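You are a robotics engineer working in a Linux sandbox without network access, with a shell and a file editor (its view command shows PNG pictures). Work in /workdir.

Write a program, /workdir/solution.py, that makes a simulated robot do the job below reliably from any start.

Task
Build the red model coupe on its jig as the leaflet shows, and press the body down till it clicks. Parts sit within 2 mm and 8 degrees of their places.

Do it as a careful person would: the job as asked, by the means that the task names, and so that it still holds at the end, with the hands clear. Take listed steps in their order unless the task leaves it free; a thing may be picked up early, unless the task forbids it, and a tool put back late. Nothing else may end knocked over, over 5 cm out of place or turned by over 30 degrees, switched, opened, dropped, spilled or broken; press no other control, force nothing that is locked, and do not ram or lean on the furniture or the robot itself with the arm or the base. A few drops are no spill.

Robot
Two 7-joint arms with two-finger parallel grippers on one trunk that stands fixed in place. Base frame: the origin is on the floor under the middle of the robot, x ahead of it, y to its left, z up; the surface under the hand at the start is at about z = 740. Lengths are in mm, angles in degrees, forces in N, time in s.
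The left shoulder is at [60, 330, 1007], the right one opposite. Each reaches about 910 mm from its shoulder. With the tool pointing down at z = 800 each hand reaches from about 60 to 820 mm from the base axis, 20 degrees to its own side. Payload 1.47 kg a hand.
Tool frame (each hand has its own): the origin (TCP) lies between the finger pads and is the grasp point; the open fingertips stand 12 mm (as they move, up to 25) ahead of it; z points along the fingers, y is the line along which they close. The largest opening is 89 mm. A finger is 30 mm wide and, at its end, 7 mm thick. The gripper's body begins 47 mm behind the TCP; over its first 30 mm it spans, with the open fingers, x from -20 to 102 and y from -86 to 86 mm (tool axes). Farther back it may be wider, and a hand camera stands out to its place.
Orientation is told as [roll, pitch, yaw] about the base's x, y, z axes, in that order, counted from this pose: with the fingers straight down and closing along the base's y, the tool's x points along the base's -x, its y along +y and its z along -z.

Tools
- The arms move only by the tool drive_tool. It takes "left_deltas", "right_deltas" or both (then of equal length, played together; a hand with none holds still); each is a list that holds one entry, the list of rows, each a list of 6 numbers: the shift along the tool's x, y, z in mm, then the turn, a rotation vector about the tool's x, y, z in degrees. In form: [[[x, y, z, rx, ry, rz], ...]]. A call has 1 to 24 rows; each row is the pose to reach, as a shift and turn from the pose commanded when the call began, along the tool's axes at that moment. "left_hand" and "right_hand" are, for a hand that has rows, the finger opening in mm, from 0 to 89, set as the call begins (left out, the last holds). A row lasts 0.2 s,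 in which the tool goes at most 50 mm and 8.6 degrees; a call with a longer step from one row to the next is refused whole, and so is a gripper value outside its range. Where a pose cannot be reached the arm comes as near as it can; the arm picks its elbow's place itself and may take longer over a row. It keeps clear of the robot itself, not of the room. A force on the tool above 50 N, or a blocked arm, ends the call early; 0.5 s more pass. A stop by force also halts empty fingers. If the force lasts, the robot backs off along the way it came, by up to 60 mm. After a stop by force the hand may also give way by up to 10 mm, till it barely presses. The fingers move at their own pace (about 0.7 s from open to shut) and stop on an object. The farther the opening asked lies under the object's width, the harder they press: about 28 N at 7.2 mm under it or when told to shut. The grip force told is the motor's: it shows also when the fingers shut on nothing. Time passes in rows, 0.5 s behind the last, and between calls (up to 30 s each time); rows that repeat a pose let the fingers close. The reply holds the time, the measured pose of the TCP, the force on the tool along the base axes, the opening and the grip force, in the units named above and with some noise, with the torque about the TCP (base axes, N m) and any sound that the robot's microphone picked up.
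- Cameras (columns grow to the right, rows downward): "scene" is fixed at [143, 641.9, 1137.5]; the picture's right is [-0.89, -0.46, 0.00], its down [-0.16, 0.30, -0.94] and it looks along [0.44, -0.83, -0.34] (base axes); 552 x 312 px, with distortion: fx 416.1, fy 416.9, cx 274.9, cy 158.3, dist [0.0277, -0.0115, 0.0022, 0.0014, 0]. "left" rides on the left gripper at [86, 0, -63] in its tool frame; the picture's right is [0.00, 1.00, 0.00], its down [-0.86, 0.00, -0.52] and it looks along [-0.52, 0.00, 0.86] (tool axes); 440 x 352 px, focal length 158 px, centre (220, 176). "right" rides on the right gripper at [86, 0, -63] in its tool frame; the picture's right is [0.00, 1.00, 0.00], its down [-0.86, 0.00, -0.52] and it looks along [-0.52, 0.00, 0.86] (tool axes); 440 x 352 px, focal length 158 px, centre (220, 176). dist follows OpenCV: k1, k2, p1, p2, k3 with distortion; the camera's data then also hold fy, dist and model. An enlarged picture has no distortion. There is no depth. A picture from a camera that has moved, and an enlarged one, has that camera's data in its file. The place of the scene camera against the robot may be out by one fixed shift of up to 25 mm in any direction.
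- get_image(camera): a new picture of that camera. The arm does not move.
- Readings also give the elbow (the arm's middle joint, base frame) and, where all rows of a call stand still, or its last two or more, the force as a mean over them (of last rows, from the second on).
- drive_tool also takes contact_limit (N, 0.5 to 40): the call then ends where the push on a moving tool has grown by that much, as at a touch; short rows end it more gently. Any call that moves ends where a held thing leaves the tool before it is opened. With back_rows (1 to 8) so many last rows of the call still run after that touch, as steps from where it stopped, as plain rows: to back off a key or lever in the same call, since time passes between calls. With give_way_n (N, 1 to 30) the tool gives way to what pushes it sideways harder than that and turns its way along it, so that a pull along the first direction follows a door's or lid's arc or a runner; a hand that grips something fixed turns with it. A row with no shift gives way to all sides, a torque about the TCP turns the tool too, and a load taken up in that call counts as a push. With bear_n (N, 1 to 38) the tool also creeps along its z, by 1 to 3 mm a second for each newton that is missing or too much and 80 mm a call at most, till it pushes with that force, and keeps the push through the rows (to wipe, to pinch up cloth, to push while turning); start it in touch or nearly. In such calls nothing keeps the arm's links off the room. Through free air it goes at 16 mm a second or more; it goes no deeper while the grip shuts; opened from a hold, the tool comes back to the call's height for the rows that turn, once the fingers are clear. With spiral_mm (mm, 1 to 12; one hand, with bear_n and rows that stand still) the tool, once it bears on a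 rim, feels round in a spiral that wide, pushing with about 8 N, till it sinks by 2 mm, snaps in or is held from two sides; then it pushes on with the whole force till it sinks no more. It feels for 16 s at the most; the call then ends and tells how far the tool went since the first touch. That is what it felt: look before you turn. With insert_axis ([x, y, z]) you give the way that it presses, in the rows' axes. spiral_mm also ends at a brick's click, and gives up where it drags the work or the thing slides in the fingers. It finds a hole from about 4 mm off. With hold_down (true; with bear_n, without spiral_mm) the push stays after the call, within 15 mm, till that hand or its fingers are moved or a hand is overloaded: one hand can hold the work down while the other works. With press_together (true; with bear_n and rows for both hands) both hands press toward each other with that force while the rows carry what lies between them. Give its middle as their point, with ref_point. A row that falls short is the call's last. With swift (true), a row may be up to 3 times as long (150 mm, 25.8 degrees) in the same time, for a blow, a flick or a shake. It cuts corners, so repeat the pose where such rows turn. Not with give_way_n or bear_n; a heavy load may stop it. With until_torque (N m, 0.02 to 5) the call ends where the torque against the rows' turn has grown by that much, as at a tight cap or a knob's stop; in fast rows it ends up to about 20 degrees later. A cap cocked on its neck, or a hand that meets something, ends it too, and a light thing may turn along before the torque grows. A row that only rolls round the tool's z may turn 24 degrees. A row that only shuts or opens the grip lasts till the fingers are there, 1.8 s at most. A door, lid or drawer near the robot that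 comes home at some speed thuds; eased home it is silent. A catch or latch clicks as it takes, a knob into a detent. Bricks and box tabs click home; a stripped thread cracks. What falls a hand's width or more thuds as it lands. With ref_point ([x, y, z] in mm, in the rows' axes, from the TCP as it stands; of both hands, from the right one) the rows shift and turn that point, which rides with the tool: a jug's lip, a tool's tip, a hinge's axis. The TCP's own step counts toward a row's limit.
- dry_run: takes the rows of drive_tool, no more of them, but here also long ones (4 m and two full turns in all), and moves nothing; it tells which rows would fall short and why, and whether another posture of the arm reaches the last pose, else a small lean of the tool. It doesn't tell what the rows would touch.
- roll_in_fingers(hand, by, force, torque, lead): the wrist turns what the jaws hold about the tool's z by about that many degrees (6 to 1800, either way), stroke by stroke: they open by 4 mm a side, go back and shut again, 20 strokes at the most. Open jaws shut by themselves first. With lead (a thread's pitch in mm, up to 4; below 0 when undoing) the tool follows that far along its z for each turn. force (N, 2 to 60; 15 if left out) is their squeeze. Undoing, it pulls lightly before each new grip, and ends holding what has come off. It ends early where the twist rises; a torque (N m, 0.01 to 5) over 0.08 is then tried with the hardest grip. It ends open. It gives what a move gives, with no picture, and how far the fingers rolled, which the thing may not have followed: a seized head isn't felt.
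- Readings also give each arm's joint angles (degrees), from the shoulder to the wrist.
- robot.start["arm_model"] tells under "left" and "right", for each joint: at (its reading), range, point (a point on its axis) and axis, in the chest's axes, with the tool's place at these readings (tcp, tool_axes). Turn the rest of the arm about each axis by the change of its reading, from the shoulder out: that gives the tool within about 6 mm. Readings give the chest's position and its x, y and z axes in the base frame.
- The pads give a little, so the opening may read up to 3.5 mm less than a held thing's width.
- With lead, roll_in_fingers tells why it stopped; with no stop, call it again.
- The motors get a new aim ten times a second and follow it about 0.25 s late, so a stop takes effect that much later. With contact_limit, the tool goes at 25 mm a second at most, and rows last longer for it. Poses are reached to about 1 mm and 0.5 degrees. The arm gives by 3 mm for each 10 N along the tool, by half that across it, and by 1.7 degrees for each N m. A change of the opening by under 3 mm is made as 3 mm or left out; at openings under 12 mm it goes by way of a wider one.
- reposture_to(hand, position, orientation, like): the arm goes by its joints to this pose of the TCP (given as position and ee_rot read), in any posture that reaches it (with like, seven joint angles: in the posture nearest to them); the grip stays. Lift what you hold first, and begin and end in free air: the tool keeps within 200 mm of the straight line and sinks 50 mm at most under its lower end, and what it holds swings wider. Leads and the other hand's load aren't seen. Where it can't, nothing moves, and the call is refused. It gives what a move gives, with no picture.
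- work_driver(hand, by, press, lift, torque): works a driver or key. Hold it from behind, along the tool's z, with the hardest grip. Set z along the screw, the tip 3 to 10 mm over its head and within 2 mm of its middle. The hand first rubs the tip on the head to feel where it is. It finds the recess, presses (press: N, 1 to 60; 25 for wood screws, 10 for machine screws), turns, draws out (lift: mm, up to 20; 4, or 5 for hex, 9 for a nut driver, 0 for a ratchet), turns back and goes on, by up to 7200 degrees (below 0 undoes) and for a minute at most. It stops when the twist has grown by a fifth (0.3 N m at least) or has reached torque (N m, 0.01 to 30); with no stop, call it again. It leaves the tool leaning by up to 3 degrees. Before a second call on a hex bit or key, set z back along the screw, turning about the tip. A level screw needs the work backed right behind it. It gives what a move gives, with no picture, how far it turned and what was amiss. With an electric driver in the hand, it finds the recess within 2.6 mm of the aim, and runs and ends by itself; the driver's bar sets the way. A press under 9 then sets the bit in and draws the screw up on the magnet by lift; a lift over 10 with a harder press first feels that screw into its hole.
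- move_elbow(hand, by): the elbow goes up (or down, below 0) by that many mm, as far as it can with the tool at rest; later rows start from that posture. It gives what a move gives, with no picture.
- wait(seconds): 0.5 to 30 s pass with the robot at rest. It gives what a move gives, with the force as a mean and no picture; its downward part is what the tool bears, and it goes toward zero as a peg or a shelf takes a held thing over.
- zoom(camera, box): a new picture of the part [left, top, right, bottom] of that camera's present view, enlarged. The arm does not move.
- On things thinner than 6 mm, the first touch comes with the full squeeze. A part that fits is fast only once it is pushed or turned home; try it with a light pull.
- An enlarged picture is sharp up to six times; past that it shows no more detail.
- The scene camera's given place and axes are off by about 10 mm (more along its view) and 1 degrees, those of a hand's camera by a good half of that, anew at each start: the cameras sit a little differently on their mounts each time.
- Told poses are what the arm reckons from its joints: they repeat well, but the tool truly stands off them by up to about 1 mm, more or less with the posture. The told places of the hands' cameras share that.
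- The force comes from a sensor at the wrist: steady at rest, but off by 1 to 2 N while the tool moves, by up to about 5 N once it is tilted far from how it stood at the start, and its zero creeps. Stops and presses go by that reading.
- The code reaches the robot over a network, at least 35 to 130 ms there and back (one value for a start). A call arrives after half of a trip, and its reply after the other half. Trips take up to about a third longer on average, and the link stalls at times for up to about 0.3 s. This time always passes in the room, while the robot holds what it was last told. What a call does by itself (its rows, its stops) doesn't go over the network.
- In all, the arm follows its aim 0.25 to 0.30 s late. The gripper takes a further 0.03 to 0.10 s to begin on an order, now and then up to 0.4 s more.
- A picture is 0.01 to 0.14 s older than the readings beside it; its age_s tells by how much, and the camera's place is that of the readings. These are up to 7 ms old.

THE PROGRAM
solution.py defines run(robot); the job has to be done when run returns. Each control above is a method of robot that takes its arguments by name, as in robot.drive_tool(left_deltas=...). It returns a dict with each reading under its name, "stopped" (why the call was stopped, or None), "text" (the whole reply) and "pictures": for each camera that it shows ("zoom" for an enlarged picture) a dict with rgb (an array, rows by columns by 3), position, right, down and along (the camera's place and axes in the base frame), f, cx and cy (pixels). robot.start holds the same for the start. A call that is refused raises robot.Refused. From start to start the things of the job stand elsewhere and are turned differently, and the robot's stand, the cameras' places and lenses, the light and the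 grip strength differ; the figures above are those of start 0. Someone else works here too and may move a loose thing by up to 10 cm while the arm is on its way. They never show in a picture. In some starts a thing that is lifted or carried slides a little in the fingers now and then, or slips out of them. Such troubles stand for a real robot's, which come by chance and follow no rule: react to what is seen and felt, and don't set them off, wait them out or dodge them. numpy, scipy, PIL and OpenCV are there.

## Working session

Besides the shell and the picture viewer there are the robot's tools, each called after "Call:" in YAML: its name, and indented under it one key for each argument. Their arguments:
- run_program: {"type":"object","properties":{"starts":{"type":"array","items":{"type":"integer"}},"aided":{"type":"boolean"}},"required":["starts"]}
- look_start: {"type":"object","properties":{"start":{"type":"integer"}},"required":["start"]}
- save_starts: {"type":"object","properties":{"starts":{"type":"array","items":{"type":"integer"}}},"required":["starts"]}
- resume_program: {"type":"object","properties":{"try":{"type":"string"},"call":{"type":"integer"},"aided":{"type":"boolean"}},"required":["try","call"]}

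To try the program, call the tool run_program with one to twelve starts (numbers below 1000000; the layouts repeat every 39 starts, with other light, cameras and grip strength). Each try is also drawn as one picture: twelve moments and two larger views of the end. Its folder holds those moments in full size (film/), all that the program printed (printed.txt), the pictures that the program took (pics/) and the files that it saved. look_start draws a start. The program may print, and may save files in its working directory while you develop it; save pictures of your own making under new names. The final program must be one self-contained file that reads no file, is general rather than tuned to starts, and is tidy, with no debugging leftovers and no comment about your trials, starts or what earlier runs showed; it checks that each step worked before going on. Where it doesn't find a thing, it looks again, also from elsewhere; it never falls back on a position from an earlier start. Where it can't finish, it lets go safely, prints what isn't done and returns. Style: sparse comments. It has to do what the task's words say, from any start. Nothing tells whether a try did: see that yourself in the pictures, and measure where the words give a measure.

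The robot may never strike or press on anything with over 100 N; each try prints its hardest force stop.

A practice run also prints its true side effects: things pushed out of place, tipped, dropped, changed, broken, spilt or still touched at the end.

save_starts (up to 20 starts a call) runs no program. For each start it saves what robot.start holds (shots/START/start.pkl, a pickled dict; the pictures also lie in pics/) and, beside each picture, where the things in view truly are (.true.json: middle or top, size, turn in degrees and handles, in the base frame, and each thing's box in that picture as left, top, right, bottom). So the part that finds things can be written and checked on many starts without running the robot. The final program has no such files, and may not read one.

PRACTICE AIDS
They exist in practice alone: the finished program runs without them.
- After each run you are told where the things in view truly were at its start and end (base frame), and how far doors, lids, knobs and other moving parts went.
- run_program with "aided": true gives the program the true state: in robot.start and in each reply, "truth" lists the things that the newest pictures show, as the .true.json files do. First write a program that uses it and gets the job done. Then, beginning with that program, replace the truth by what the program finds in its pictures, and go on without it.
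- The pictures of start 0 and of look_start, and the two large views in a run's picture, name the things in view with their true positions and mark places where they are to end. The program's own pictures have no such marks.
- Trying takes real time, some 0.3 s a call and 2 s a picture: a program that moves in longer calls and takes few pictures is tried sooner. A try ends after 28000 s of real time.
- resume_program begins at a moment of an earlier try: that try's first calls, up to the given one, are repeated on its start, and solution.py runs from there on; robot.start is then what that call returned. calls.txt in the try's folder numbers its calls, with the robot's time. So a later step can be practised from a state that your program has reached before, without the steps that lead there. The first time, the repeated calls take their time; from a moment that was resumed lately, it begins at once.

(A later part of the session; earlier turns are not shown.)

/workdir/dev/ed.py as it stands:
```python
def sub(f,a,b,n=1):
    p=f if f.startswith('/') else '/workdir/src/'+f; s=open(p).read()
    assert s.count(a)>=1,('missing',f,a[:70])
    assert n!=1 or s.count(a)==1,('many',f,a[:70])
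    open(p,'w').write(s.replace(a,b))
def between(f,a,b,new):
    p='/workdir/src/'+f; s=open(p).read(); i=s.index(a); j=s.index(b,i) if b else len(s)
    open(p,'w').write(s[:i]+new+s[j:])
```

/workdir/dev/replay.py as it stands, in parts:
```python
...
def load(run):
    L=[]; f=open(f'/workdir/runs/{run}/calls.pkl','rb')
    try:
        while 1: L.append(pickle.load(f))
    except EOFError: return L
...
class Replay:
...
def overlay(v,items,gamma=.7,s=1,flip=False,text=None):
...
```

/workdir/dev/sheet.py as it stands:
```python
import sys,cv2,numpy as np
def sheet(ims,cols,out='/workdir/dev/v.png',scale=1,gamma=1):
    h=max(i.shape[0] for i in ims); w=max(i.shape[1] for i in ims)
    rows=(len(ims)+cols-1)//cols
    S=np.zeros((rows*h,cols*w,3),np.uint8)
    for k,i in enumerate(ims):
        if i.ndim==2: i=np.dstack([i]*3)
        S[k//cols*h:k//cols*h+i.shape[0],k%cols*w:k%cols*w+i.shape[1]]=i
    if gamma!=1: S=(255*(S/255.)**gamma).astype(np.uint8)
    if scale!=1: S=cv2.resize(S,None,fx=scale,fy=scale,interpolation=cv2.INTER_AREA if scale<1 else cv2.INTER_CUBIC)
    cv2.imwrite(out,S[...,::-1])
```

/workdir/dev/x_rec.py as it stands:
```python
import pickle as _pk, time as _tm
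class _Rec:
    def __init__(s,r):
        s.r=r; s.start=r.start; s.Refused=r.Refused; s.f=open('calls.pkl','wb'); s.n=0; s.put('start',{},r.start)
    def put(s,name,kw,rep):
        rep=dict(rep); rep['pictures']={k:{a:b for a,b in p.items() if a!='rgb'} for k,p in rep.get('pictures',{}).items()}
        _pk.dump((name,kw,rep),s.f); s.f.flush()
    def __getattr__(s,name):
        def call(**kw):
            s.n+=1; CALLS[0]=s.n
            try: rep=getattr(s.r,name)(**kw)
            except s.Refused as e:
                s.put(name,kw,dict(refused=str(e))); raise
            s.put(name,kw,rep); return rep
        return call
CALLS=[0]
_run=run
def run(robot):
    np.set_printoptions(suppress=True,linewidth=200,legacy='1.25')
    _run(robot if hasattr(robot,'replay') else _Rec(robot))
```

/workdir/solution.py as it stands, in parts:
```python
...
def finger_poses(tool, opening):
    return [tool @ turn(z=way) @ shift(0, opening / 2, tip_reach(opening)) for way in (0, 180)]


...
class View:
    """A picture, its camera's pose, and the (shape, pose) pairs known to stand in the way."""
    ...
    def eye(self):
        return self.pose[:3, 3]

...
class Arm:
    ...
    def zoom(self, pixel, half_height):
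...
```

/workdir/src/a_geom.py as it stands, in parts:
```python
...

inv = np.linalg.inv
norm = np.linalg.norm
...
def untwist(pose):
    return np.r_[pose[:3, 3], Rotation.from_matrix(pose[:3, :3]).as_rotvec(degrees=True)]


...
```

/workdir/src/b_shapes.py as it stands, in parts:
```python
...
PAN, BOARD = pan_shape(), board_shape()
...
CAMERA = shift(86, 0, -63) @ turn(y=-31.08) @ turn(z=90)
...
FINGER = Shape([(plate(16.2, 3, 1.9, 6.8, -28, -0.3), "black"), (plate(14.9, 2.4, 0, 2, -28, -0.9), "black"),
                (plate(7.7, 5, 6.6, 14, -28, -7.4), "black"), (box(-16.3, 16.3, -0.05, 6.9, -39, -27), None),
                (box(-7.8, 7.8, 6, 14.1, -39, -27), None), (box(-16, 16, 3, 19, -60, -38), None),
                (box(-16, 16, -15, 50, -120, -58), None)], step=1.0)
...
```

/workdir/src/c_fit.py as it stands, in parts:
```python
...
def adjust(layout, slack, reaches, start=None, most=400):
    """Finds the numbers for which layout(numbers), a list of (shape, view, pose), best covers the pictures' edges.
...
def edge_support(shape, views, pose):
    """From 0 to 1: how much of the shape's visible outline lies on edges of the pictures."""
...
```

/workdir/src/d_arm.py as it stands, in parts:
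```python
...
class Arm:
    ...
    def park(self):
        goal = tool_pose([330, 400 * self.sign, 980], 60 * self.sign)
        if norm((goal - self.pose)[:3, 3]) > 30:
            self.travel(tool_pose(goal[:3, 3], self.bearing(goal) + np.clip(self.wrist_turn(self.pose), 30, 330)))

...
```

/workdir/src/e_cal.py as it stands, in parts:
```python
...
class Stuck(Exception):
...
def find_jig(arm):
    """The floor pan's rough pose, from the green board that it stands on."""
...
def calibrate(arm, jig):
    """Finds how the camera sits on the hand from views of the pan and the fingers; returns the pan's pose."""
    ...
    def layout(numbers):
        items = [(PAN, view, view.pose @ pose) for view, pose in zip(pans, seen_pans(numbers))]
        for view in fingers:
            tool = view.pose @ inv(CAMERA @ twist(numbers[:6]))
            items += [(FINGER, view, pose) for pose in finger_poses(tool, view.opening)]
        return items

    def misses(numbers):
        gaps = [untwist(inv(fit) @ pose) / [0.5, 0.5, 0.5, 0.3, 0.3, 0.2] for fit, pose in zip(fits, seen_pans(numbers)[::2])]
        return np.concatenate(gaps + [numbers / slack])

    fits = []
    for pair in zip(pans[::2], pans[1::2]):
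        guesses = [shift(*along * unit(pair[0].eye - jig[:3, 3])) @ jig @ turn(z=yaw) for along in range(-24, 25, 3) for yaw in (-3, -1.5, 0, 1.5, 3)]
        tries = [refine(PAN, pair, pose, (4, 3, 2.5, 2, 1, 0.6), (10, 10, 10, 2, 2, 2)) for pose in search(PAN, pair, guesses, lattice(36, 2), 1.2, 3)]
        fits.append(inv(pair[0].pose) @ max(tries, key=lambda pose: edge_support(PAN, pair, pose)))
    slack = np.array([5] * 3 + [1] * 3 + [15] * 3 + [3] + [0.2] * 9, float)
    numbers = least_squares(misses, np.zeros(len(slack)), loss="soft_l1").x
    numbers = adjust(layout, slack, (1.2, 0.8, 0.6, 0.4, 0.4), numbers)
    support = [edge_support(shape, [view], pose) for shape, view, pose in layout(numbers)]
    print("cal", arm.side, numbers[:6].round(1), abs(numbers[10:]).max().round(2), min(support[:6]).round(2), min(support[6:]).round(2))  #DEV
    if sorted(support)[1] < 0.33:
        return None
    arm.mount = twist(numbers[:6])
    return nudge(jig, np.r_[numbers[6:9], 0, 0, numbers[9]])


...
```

```bash
cd /workdir; cat > dev/e.py <<'E'
from ed import *
sub('e_cal.py','''    numbers = adjust(layout, slack, (1.2, 0.8, 0.6, 0.4, 0.4), numbers)
    support = [edge_support(shape, [view], pose) for shape, view, pose in layout(numbers)]
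''','''    slide = np.zeros(len(slack))  # the pan alone hardly tells the camera's place along the fingers
    slide[:3], slide[8] = CAMERA[2, :3], -1
    numbers = max((numbers + along * slide for along in np.arange(-10, 10, 0.5)), key=lambda n: sum(supports(n, FINGER)))
    numbers = adjust(layout, slack, (1.5, 1.5, 1.2, 0.8, 0.6, 0.4, 0.4), numbers)
    support = supports(numbers, PAN) + supports(numbers, FINGER)
''')
sub('e_cal.py','''    def misses(numbers):''','''    def supports(numbers, of):
        return [edge_support(shape, [view], pose) for shape, view, pose in layout(numbers) if shape is of]

    def misses(numbers):''')
sub('e_cal.py','''        fits.append(inv(''','''        if DEBUG: print([(untwist(t).round(1).tolist(), round(edge_support(PAN, pair, t), 2)) for t in tries])  #DEV
        fits.append(inv(''')
sub('a_geom.py','inv = np.linalg.inv','DEBUG = False  #DEV\ninv = np.linalg.inv')
sub('e_cal.py','    if sorted(support)[1] < 0.33:','    if min(support) < 0.25 or min(support[6:]) < 0.42:')
E
python3 dev/e.py; cat > dev/t3.py <<'E'
from replay import *
import e_cal,time
from e_cal import *
e_cal.DEBUG=len(sys.argv)<4
for s in sys.argv[1:]:
    robot=Replay(f'008_start{s}')
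    left,right=Arm(robot,'left'),Arm(robot,'right')
    left.park(); jig=find_jig(right); t=time.time(); jig=calibrate(right,jig); print(s,untwist(jig).round(2),round(time.time()-t,1))
    n=[i for i,c in enumerate(robot.L) if c[0]=='zoom' and c[1]['camera']=='left'][0]
    while 'left_deltas' in robot.L[n-1][1]: n-=1
    robot.n=n-1
    j=calibrate(left,jig); print(s,j is not None and untwist(j).round(2))
E
python3 dev/t3.py 5 17
```

```text
Traceback (most recent call last):
  File "/workdir/dev/t3.py", line 6, in <module>
    robot=Replay(f'008_start{s}')
  File "/workdir/dev/replay.py", line 15, in __init__
    s.run=run; s.L=load(run)[:stop]; s.n=0; s.start=s.get(0)
                   ~~~~^^^^^
  File "/workdir/dev/replay.py", line 6, in load
    L=[]; f=open(f'/workdir/runs/{run}/calls.pkl','rb')
            ~~~~^^^^^^^^^^^^^^^^^^^^^^^^^^^^^^^^^^^^^^^
FileNotFoundError: [Errno 2] No such file or directory: '/workdir/runs/008_start5/calls.pkl'
```

```bash
cd /workdir; ls -la runs/008_start5 runs/007_start2; ls runs/008_start5/pics | wc -l; tail -22 solution.py | head -5; find / -name 'calls.pkl' 2>/dev/null | head
```

```text
runs/007_start2:
total 12772
drwxr-xr-x  4 agent agent     4096 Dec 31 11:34 .
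drwxr-xr-x 24 agent agent     4096 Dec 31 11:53 ..
-rw-r--r--  1 agent agent     1198 Jan  1  1970 calls.txt
drwxr-xr-x  2 agent agent     4096 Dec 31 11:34 film
-rw-r--r--  1 agent agent  1427110 Jan  1  1970 film.png
drwxr-xr-x  2 agent agent     4096 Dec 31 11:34 pics
-rw-r--r--  1 agent agent      326 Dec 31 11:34 printed.txt
-rw-r--r--  1 agent agent    40275 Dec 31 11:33 solution.py
-rw-r--r--  1 agent agent 11582327 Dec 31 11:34 survey.pkl

runs/008_start5:
total 12800
drwxr-xr-x  4 agent agent     4096 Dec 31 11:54 .
drwxr-xr-x 24 agent agent     4096 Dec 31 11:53 ..
-rw-r--r--  1 agent agent     1198 Jan  1  1970 calls.txt
drwxr-xr-x  2 agent agent     4096 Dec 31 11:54 film
-rw-r--r--  1 agent agent  1452707 Jan  1  1970 film.png
drwxr-xr-x  2 agent agent     4096 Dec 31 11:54 pics
-rw-r--r--  1 agent agent      271 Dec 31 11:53 printed.txt
-rw-r--r--  1 agent agent    41623 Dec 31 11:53 solution.py
-rw-r--r--  1 agent agent 11582327 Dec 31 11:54 survey.pkl
126


import pickle as _pk, time as _tm
class _Rec:
    def __init__(s,r):
```

```bash
cd /workdir; sed -i 's/calls.pkl/record.pkl/' dev/x_rec.py dev/replay.py; grep -n "slide" src/e_cal.py | head -3; tail -8 solution.py; cat > dev/t3.py <<'E'
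from replay import *
import e_cal,time
from e_cal import *
e_cal.DEBUG=len(sys.argv)<4
class Fake:
    sign=1;side='x';pose=np.eye(4)
    def __init__(s,files): s.files=iter(files); s.mount=np.eye(4)
    def viewpoint(s,*a): pass
    def travel(s,g,o): s.opening=o
    def look(s,*a):
        f=next(s.files); p=json.load(open(f[:-3]+'json')); p['rgb']=cv2.imread(f)[...,::-1]; v=View(p,np.eye(4))
        v.tool, v.opening = v.told @ inv(CAMERA), s.opening
        v.blockers = [(FINGER, pose) for pose in finger_poses(v.tool, s.opening)]; return v
for s in sys.argv[1:]:
    F=sorted(glob.glob(f'runs/008_start{s}/pics/*zoom.png'))
    jig=pickle.load(open(f'runs/008_start{s}/survey.pkl','rb'))['jig']
    for k in (2,31):
        t=time.time(); j=calibrate(Fake(F[k:]),jig); print(s,j is not None and untwist(j).round(2),round(time.time()-t,1))
E
python3 dev/t3.py 5 17
```

```text
68:    slide = np.zeros(len(slack))  # the pan alone hardly tells the camera's place along the fingers
69:    slide[:3], slide[8] = CAMERA[2, :3], -1
70:    numbers = max((numbers + along * slide for along in np.arange(-10, 10, 0.5)), key=lambda n: sum(supports(n, FINGER)))
                s.put(name,kw,dict(refused=str(e))); raise
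            s.put(name,kw,rep); return rep
        return call
CALLS=[0]
_run=run
def run(robot):
    np.set_printoptions(suppress=True,linewidth=200,legacy='1.25')
    _run(robot if hasattr(robot,'replay') else _Rec(robot))
[([621.3, -140.1, 780.2, 0.6, 0.4, -89.3], 0.49), ([621.3, -140.1, 780.2, 0.6, 0.4, -89.3], 0.49), ([621.3, -140.1, 780.2, 0.6, 0.4, -89.3], 0.49)]
[([626.7, -128.5, 773.0, -0.1, -0.2, -89.2], 0.58), ([626.7, -128.5, 773.0, -0.1, -0.2, -89.2], 0.58), ([626.7, -128.5, 773.0, -0.1, -0.2, -89.2], 0.58)]
[([642.4, -141.0, 777.5, -0.6, -0.2, -89.1], 0.56), ([642.4, -141.0, 777.5, -0.6, -0.1, -89.1], 0.56), ([642.4, -141.0, 777.5, -0.6, -0.2, -89.0], 0.56)]
cal x [ 0.6  4.7 15.1  0.1 -0.6  0.4] 0.1 0.47 0.71
5 [ 630.77 -142.45  767.3    -0.     -0.    -89.83] 1.5
[([630.1, -151.6, 776.7, -0.7, 0.6, -89.5], 0.33), ([630.0, -151.6, 777.0, -0.6, 0.6, -89.6], 0.33), ([629.9, -151.4, 778.0, -0.3, 0.9, -89.5], 0.33)]
[([630.6, -152.3, 774.2, 0.2, 0.3, -89.3], 0.45), ([630.6, -152.3, 774.1, 0.2, 0.2, -89.3], 0.45), ([630.6, -152.3, 774.1, 0.1, 0.2, -89.3], 0.45)]
[([662.1, -148.5, 784.3, -0.2, 0.5, -87.3], 0.15), ([662.1, -148.5, 784.6, -0.2, 0.5, -87.1], 0.15), ([666.9, -150.0, 772.7, -0.2, 1.0, -87.4], 0.16)]
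cal x [ 0.1  0.5  1.1 -0.1 -0.1 -0.1] 0.03 0.0 0.0
5 False 1.1
[([627.1, -89.1, 762.5, 0.4, -0.4, -90.1], 0.49), ([627.1, -89.1, 762.5, 0.4, -0.4, -90.1], 0.49), ([627.1, -89.1, 762.5, 0.4, -0.4, -90.1], 0.49)]
[([632.2, -92.9, 761.6, -0.4, -0.7, -90.2], 0.58), ([632.2, -92.9, 761.6, -0.4, -0.7, -90.2], 0.59), ([632.2, -92.9, 761.6, -0.4, -0.7, -90.2], 0.58)]
[([629.8, -96.5, 761.8, -0.4, 0.3, -89.9], 0.58), ([629.8, -96.5, 761.8, -0.4, 0.3, -89.9], 0.58), ([629.8, -96.5, 761.8, -0.4, 0.3, -89.9], 0.58)]
cal x [-4.1  5.3 -3.1  0.6  0.1 -0. ] 0.14 0.47 0.7
17 [628.31 -93.15 766.77   0.    -0.   -89.98] 1.4
[([626.2, -94.0, 760.9, -0.6, 0.7, -90.0], 0.42), ([626.2, -94.0, 760.7, -0.7, 0.7, -90.0], 0.42), ([626.2, -94.0, 761.1, -0.5, 0.7, -90.0], 0.42)]
[([626.6, -94.4, 757.9, -1.1, -0.4, -90.3], 0.46), ([626.6, -94.4, 757.8, -1.1, -0.4, -90.3], 0.46), ([626.6, -94.4, 757.9, -1.1, -0.4, -90.3], 0.46)]
[([626.7, -94.5, 757.2, 0.1, -0.6, -90.2], 0.44), ([626.7, -94.5, 757.2, 0.1, -0.6, -90.2], 0.44), ([626.8, -94.5, 757.1, -0.0, -0.8, -90.3], 0.43)]
cal x [ 0.6  2.3  0.4 -0.5 -0.5  0. ] 0.04 0.0 0.0
17 False 1.2
```

```bash
cd /workdir; awk '{printf "%s%s ", $1, substr($4,1,1)}' runs/008_start5/calls.txt; echo; python3 - <<'E'
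from dev.ed import *
sub('/workdir/dev/t3.py','for k in (2,31):','''N=[int(f.split('/')[-1][:3]) for f in F]
    for k in [2]+[i for i in range(11,len(N)-8) if N[i]-N[i-1]>1 and N[i+3]-N[i+2]>1][:1]:''')
E
python3 dev/t3.py 5 17 0 3 8 11 12 15 16 18
```

```text
1d 2d 3z 4z 5d 6z 7z 8z 9d 10z 11z 12z 13d 14z 15z 16z 17d 18z 19z 20z 21z 22z 23z 24z 25z 26z 27z 28d 29d 30z 31z 32z 33z 34z 35z 36z 37z 38z 39z 40d 41d 42z 43z 44z 45z 46z 47z 48z 49z 50z 51z 52d 53d 54z 55z 56z 57d 58z 59z 60z 61d 62z 63z 64z 65d 66z 67z 68z 69z 70z 71z 72z 73z 74z 75z 
cal x [ 0.6  4.7 15.1  0.1 -0.6  0.4] 0.1 0.47 0.71
5 [ 630.77 -142.45  767.3    -0.     -0.    -89.83] 1.5
cal x [-4.6 -9.1  4.1  0.2 -0.1  0.3] 0.25 0.57 0.75
5 [ 630.07 -143.58  767.11   -0.     -0.    -90.09] 1.5
cal x [-4.1  5.3 -3.1  0.6  0.1 -0. ] 0.14 0.47 0.7
17 [628.31 -93.15 766.77   0.    -0.   -89.98] 1.5
cal x [-7.2 -5.4 -3.4  0.2  0.1  0.3] 0.28 0.14 0.48
17 False 1.6
cal x [-0.2 -0.2  1.4 -0.7  0.1 -0.5] 0.19 0.5 0.7
0 [579.96 -94.81 767.13  -0.     0.   -90.1 ] 1.5
cal x [-0.4 -0.6 -4.  -0.1  0.2 -0. ] 0.1 0.52 0.68
0 [579.94 -93.12 766.75  -0.     0.   -89.94] 1.5
cal x [ 6.5 -3.5 -4.7 -0.2  0.2  0.7] 0.18 0.52 0.73
3 [579.32 -96.55 766.61  -0.     0.   -89.95] 1.4
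cal x [ 3.7 -2.1 11.4 -0.4  0.6  0.3] 0.21 0.47 0.67
3 [580.1  -94.23 766.97  -0.     0.   -89.84] 1.4
cal x [-3.6 -2.  -0.   0.4  0.1 -0.1] 0.31 0.5 0.7
8 [580.88   6.67 766.94   0.     0.   -90.09] 1.4
cal x [ 2.  -3.1 -4.1  0.3  0.4 -0.3] 0.25 0.46 0.68
8 [580.27   6.23 766.94   0.     0.   -89.78] 1.4
cal x [ 0.1  3.6 -8.7 -0.8  0.4 -0.9] 0.29 0.42 0.61
11 [ 630.75 -144.49  766.89    0.     -0.    -90.04] 1.4
cal x [-1.3 -2.3 -8.4  0.   0.1 -0.1] 0.08 0.47 0.58
11 [ 630.31 -143.81  766.86    0.     -0.    -90.27] 1.4
cal x [ 1.1 -1.   6.5 -0.1  0.5  0.2] 0.22 0.43 0.65
12 [631.34 -43.78 766.65   0.    -0.   -89.93] 1.4
cal x [ -0.4   0.8 -10.3  -0.3  -0.2  -0. ] 0.22 0.46 0.63
12 [629.85 -43.56 766.52   0.    -0.   -89.89] 1.4
cal x [-3.6  1.2  8.9 -0.8 -0.  -0.4] 0.22 0.5 0.71
15 [581.56 -93.89 767.43  -0.     0.   -90.07] 1.4
cal x [ 3.7 -1.1  5.1 -0.1  0.1 -0.1] 0.24 0.55 0.72
15 [580.47 -93.65 767.5   -0.     0.   -89.9 ] 1.4
cal x [-9.3 -4.9  5.2  0.3 -0.4  0.1] 0.32 0.5 0.43
16 [630.8  -42.91 767.37   0.    -0.   -90.02] 1.4
cal x [ 5.7 -1.4  4.4 -0.2  0.1  0.1] 0.19 0.56 0.77
16 [630.43 -43.55 767.49   0.    -0.   -89.86] 1.3
cal x [-3.6  1.6  3.9 -0.5  0.2 -0.4] 0.07 0.54 0.74
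18 [580.86   4.58 767.24   0.     0.   -89.98] 1.3
cal x [-2.1  4.3 -8.  -0.2  0.3  0.9] 0.18 0.52 0.72
18 [581.81   5.79 767.76   0.     0.   -89.77] 1.4
```

```bash
cd /workdir; python3 - <<'E'
from dev.ed import *
sub('e_cal.py','''    if min(support) < 0.25''','''    if DEBUG: DEBUG(layout(numbers))  #DEV
    if min(support) < 0.25''')
sub('/workdir/dev/t3.py','e_cal.DEBUG=len(sys.argv)<4','''ims=[]
def dbg(items):
    for sh,v,T in items:
        e=edge_support(sh,[v],T)
        if e<(.45 if sh is PAN else .55): ims.append(overlay(v,[(sh,T)],text=f'{e:.2f}',gamma=.5))
    if ims: sheet(ims,3)
e_cal.DEBUG=len(sys.argv)<4 and dbg''')
E
python3 dev/t3.py 17 16 | grep -v '^\['
```

```text
cal x [-4.1  5.3 -3.1  0.6  0.1 -0. ] 0.14 0.47 0.7
17 [628.31 -93.15 766.77   0.    -0.   -89.98] 1.5
cal x [-7.2 -5.4 -3.4  0.2  0.1  0.3] 0.28 0.14 0.48
17 False 1.6
cal x [-9.3 -4.9  5.2  0.3 -0.4  0.1] 0.32 0.5 0.43
16 [630.8  -42.91 767.37   0.    -0.   -90.02] 1.6
cal x [ 5.7 -1.4  4.4 -0.2  0.1  0.1] 0.19 0.56 0.77
16 [630.43 -43.55 767.49   0.    -0.   -89.86] 1.6
```

View /workdir/dev/v.png

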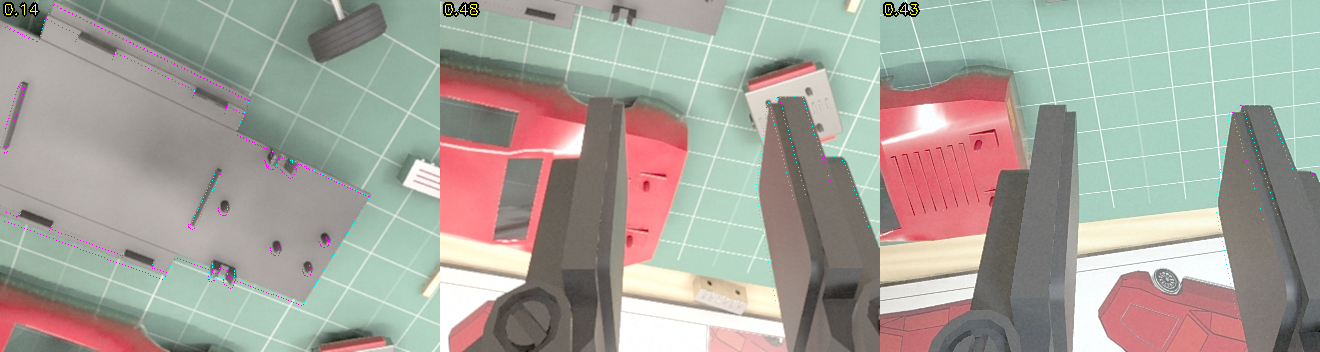

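```bash
cd /workdir; python3 - <<'E'
import glob,json,numpy as np
for r in sorted(glob.glob('runs/008_*')):
    F=sorted(glob.glob(r+'/pics/*zoom.json')); N=[int(f.split('/')[-1][:3]) for f in F]; P=[json.load(open(f)) for f in F]
    print(r,[(N[i],round(float(np.linalg.norm(np.subtract(P[i]['position'],P[i+1]['position']))),1),round(57*float(np.linalg.norm(np.subtract(P[i]['right'],P[i+1]['right']))),2),P[i]['age_s']) for i in range(len(F)-1) if N[i+1]==N[i]+1 and np.linalg.norm(np.subtract(P[i]['position'],P[i+1]['position']))>.25])
E
```

```text
runs/008_start0 [(63, 0.3, 0.03, 0.039)]
runs/008_start11 []
runs/008_start12 [(3, 0.6, 0.05, 0.034)]
runs/008_start15 []
runs/008_start16 [(46, 0.3, 0.02, 0.033)]
runs/008_start17 [(40, 0.3, 0.15, 0.117), (41, 0.6, 0.32, 0.117), (63, 0.7, 0.08, 0.117)]
runs/008_start18 [(7, 0.5, 0.05, 0.102)]
runs/008_start3 []
runs/008_start5 [(65, 0.3, 0.01, 0.117)]
runs/008_start8 [(7, 0.3, 0.02, 0.04), (65, 0.3, 0.02, 0.03), (74, 0.3, 0.02, 0.03)]
```

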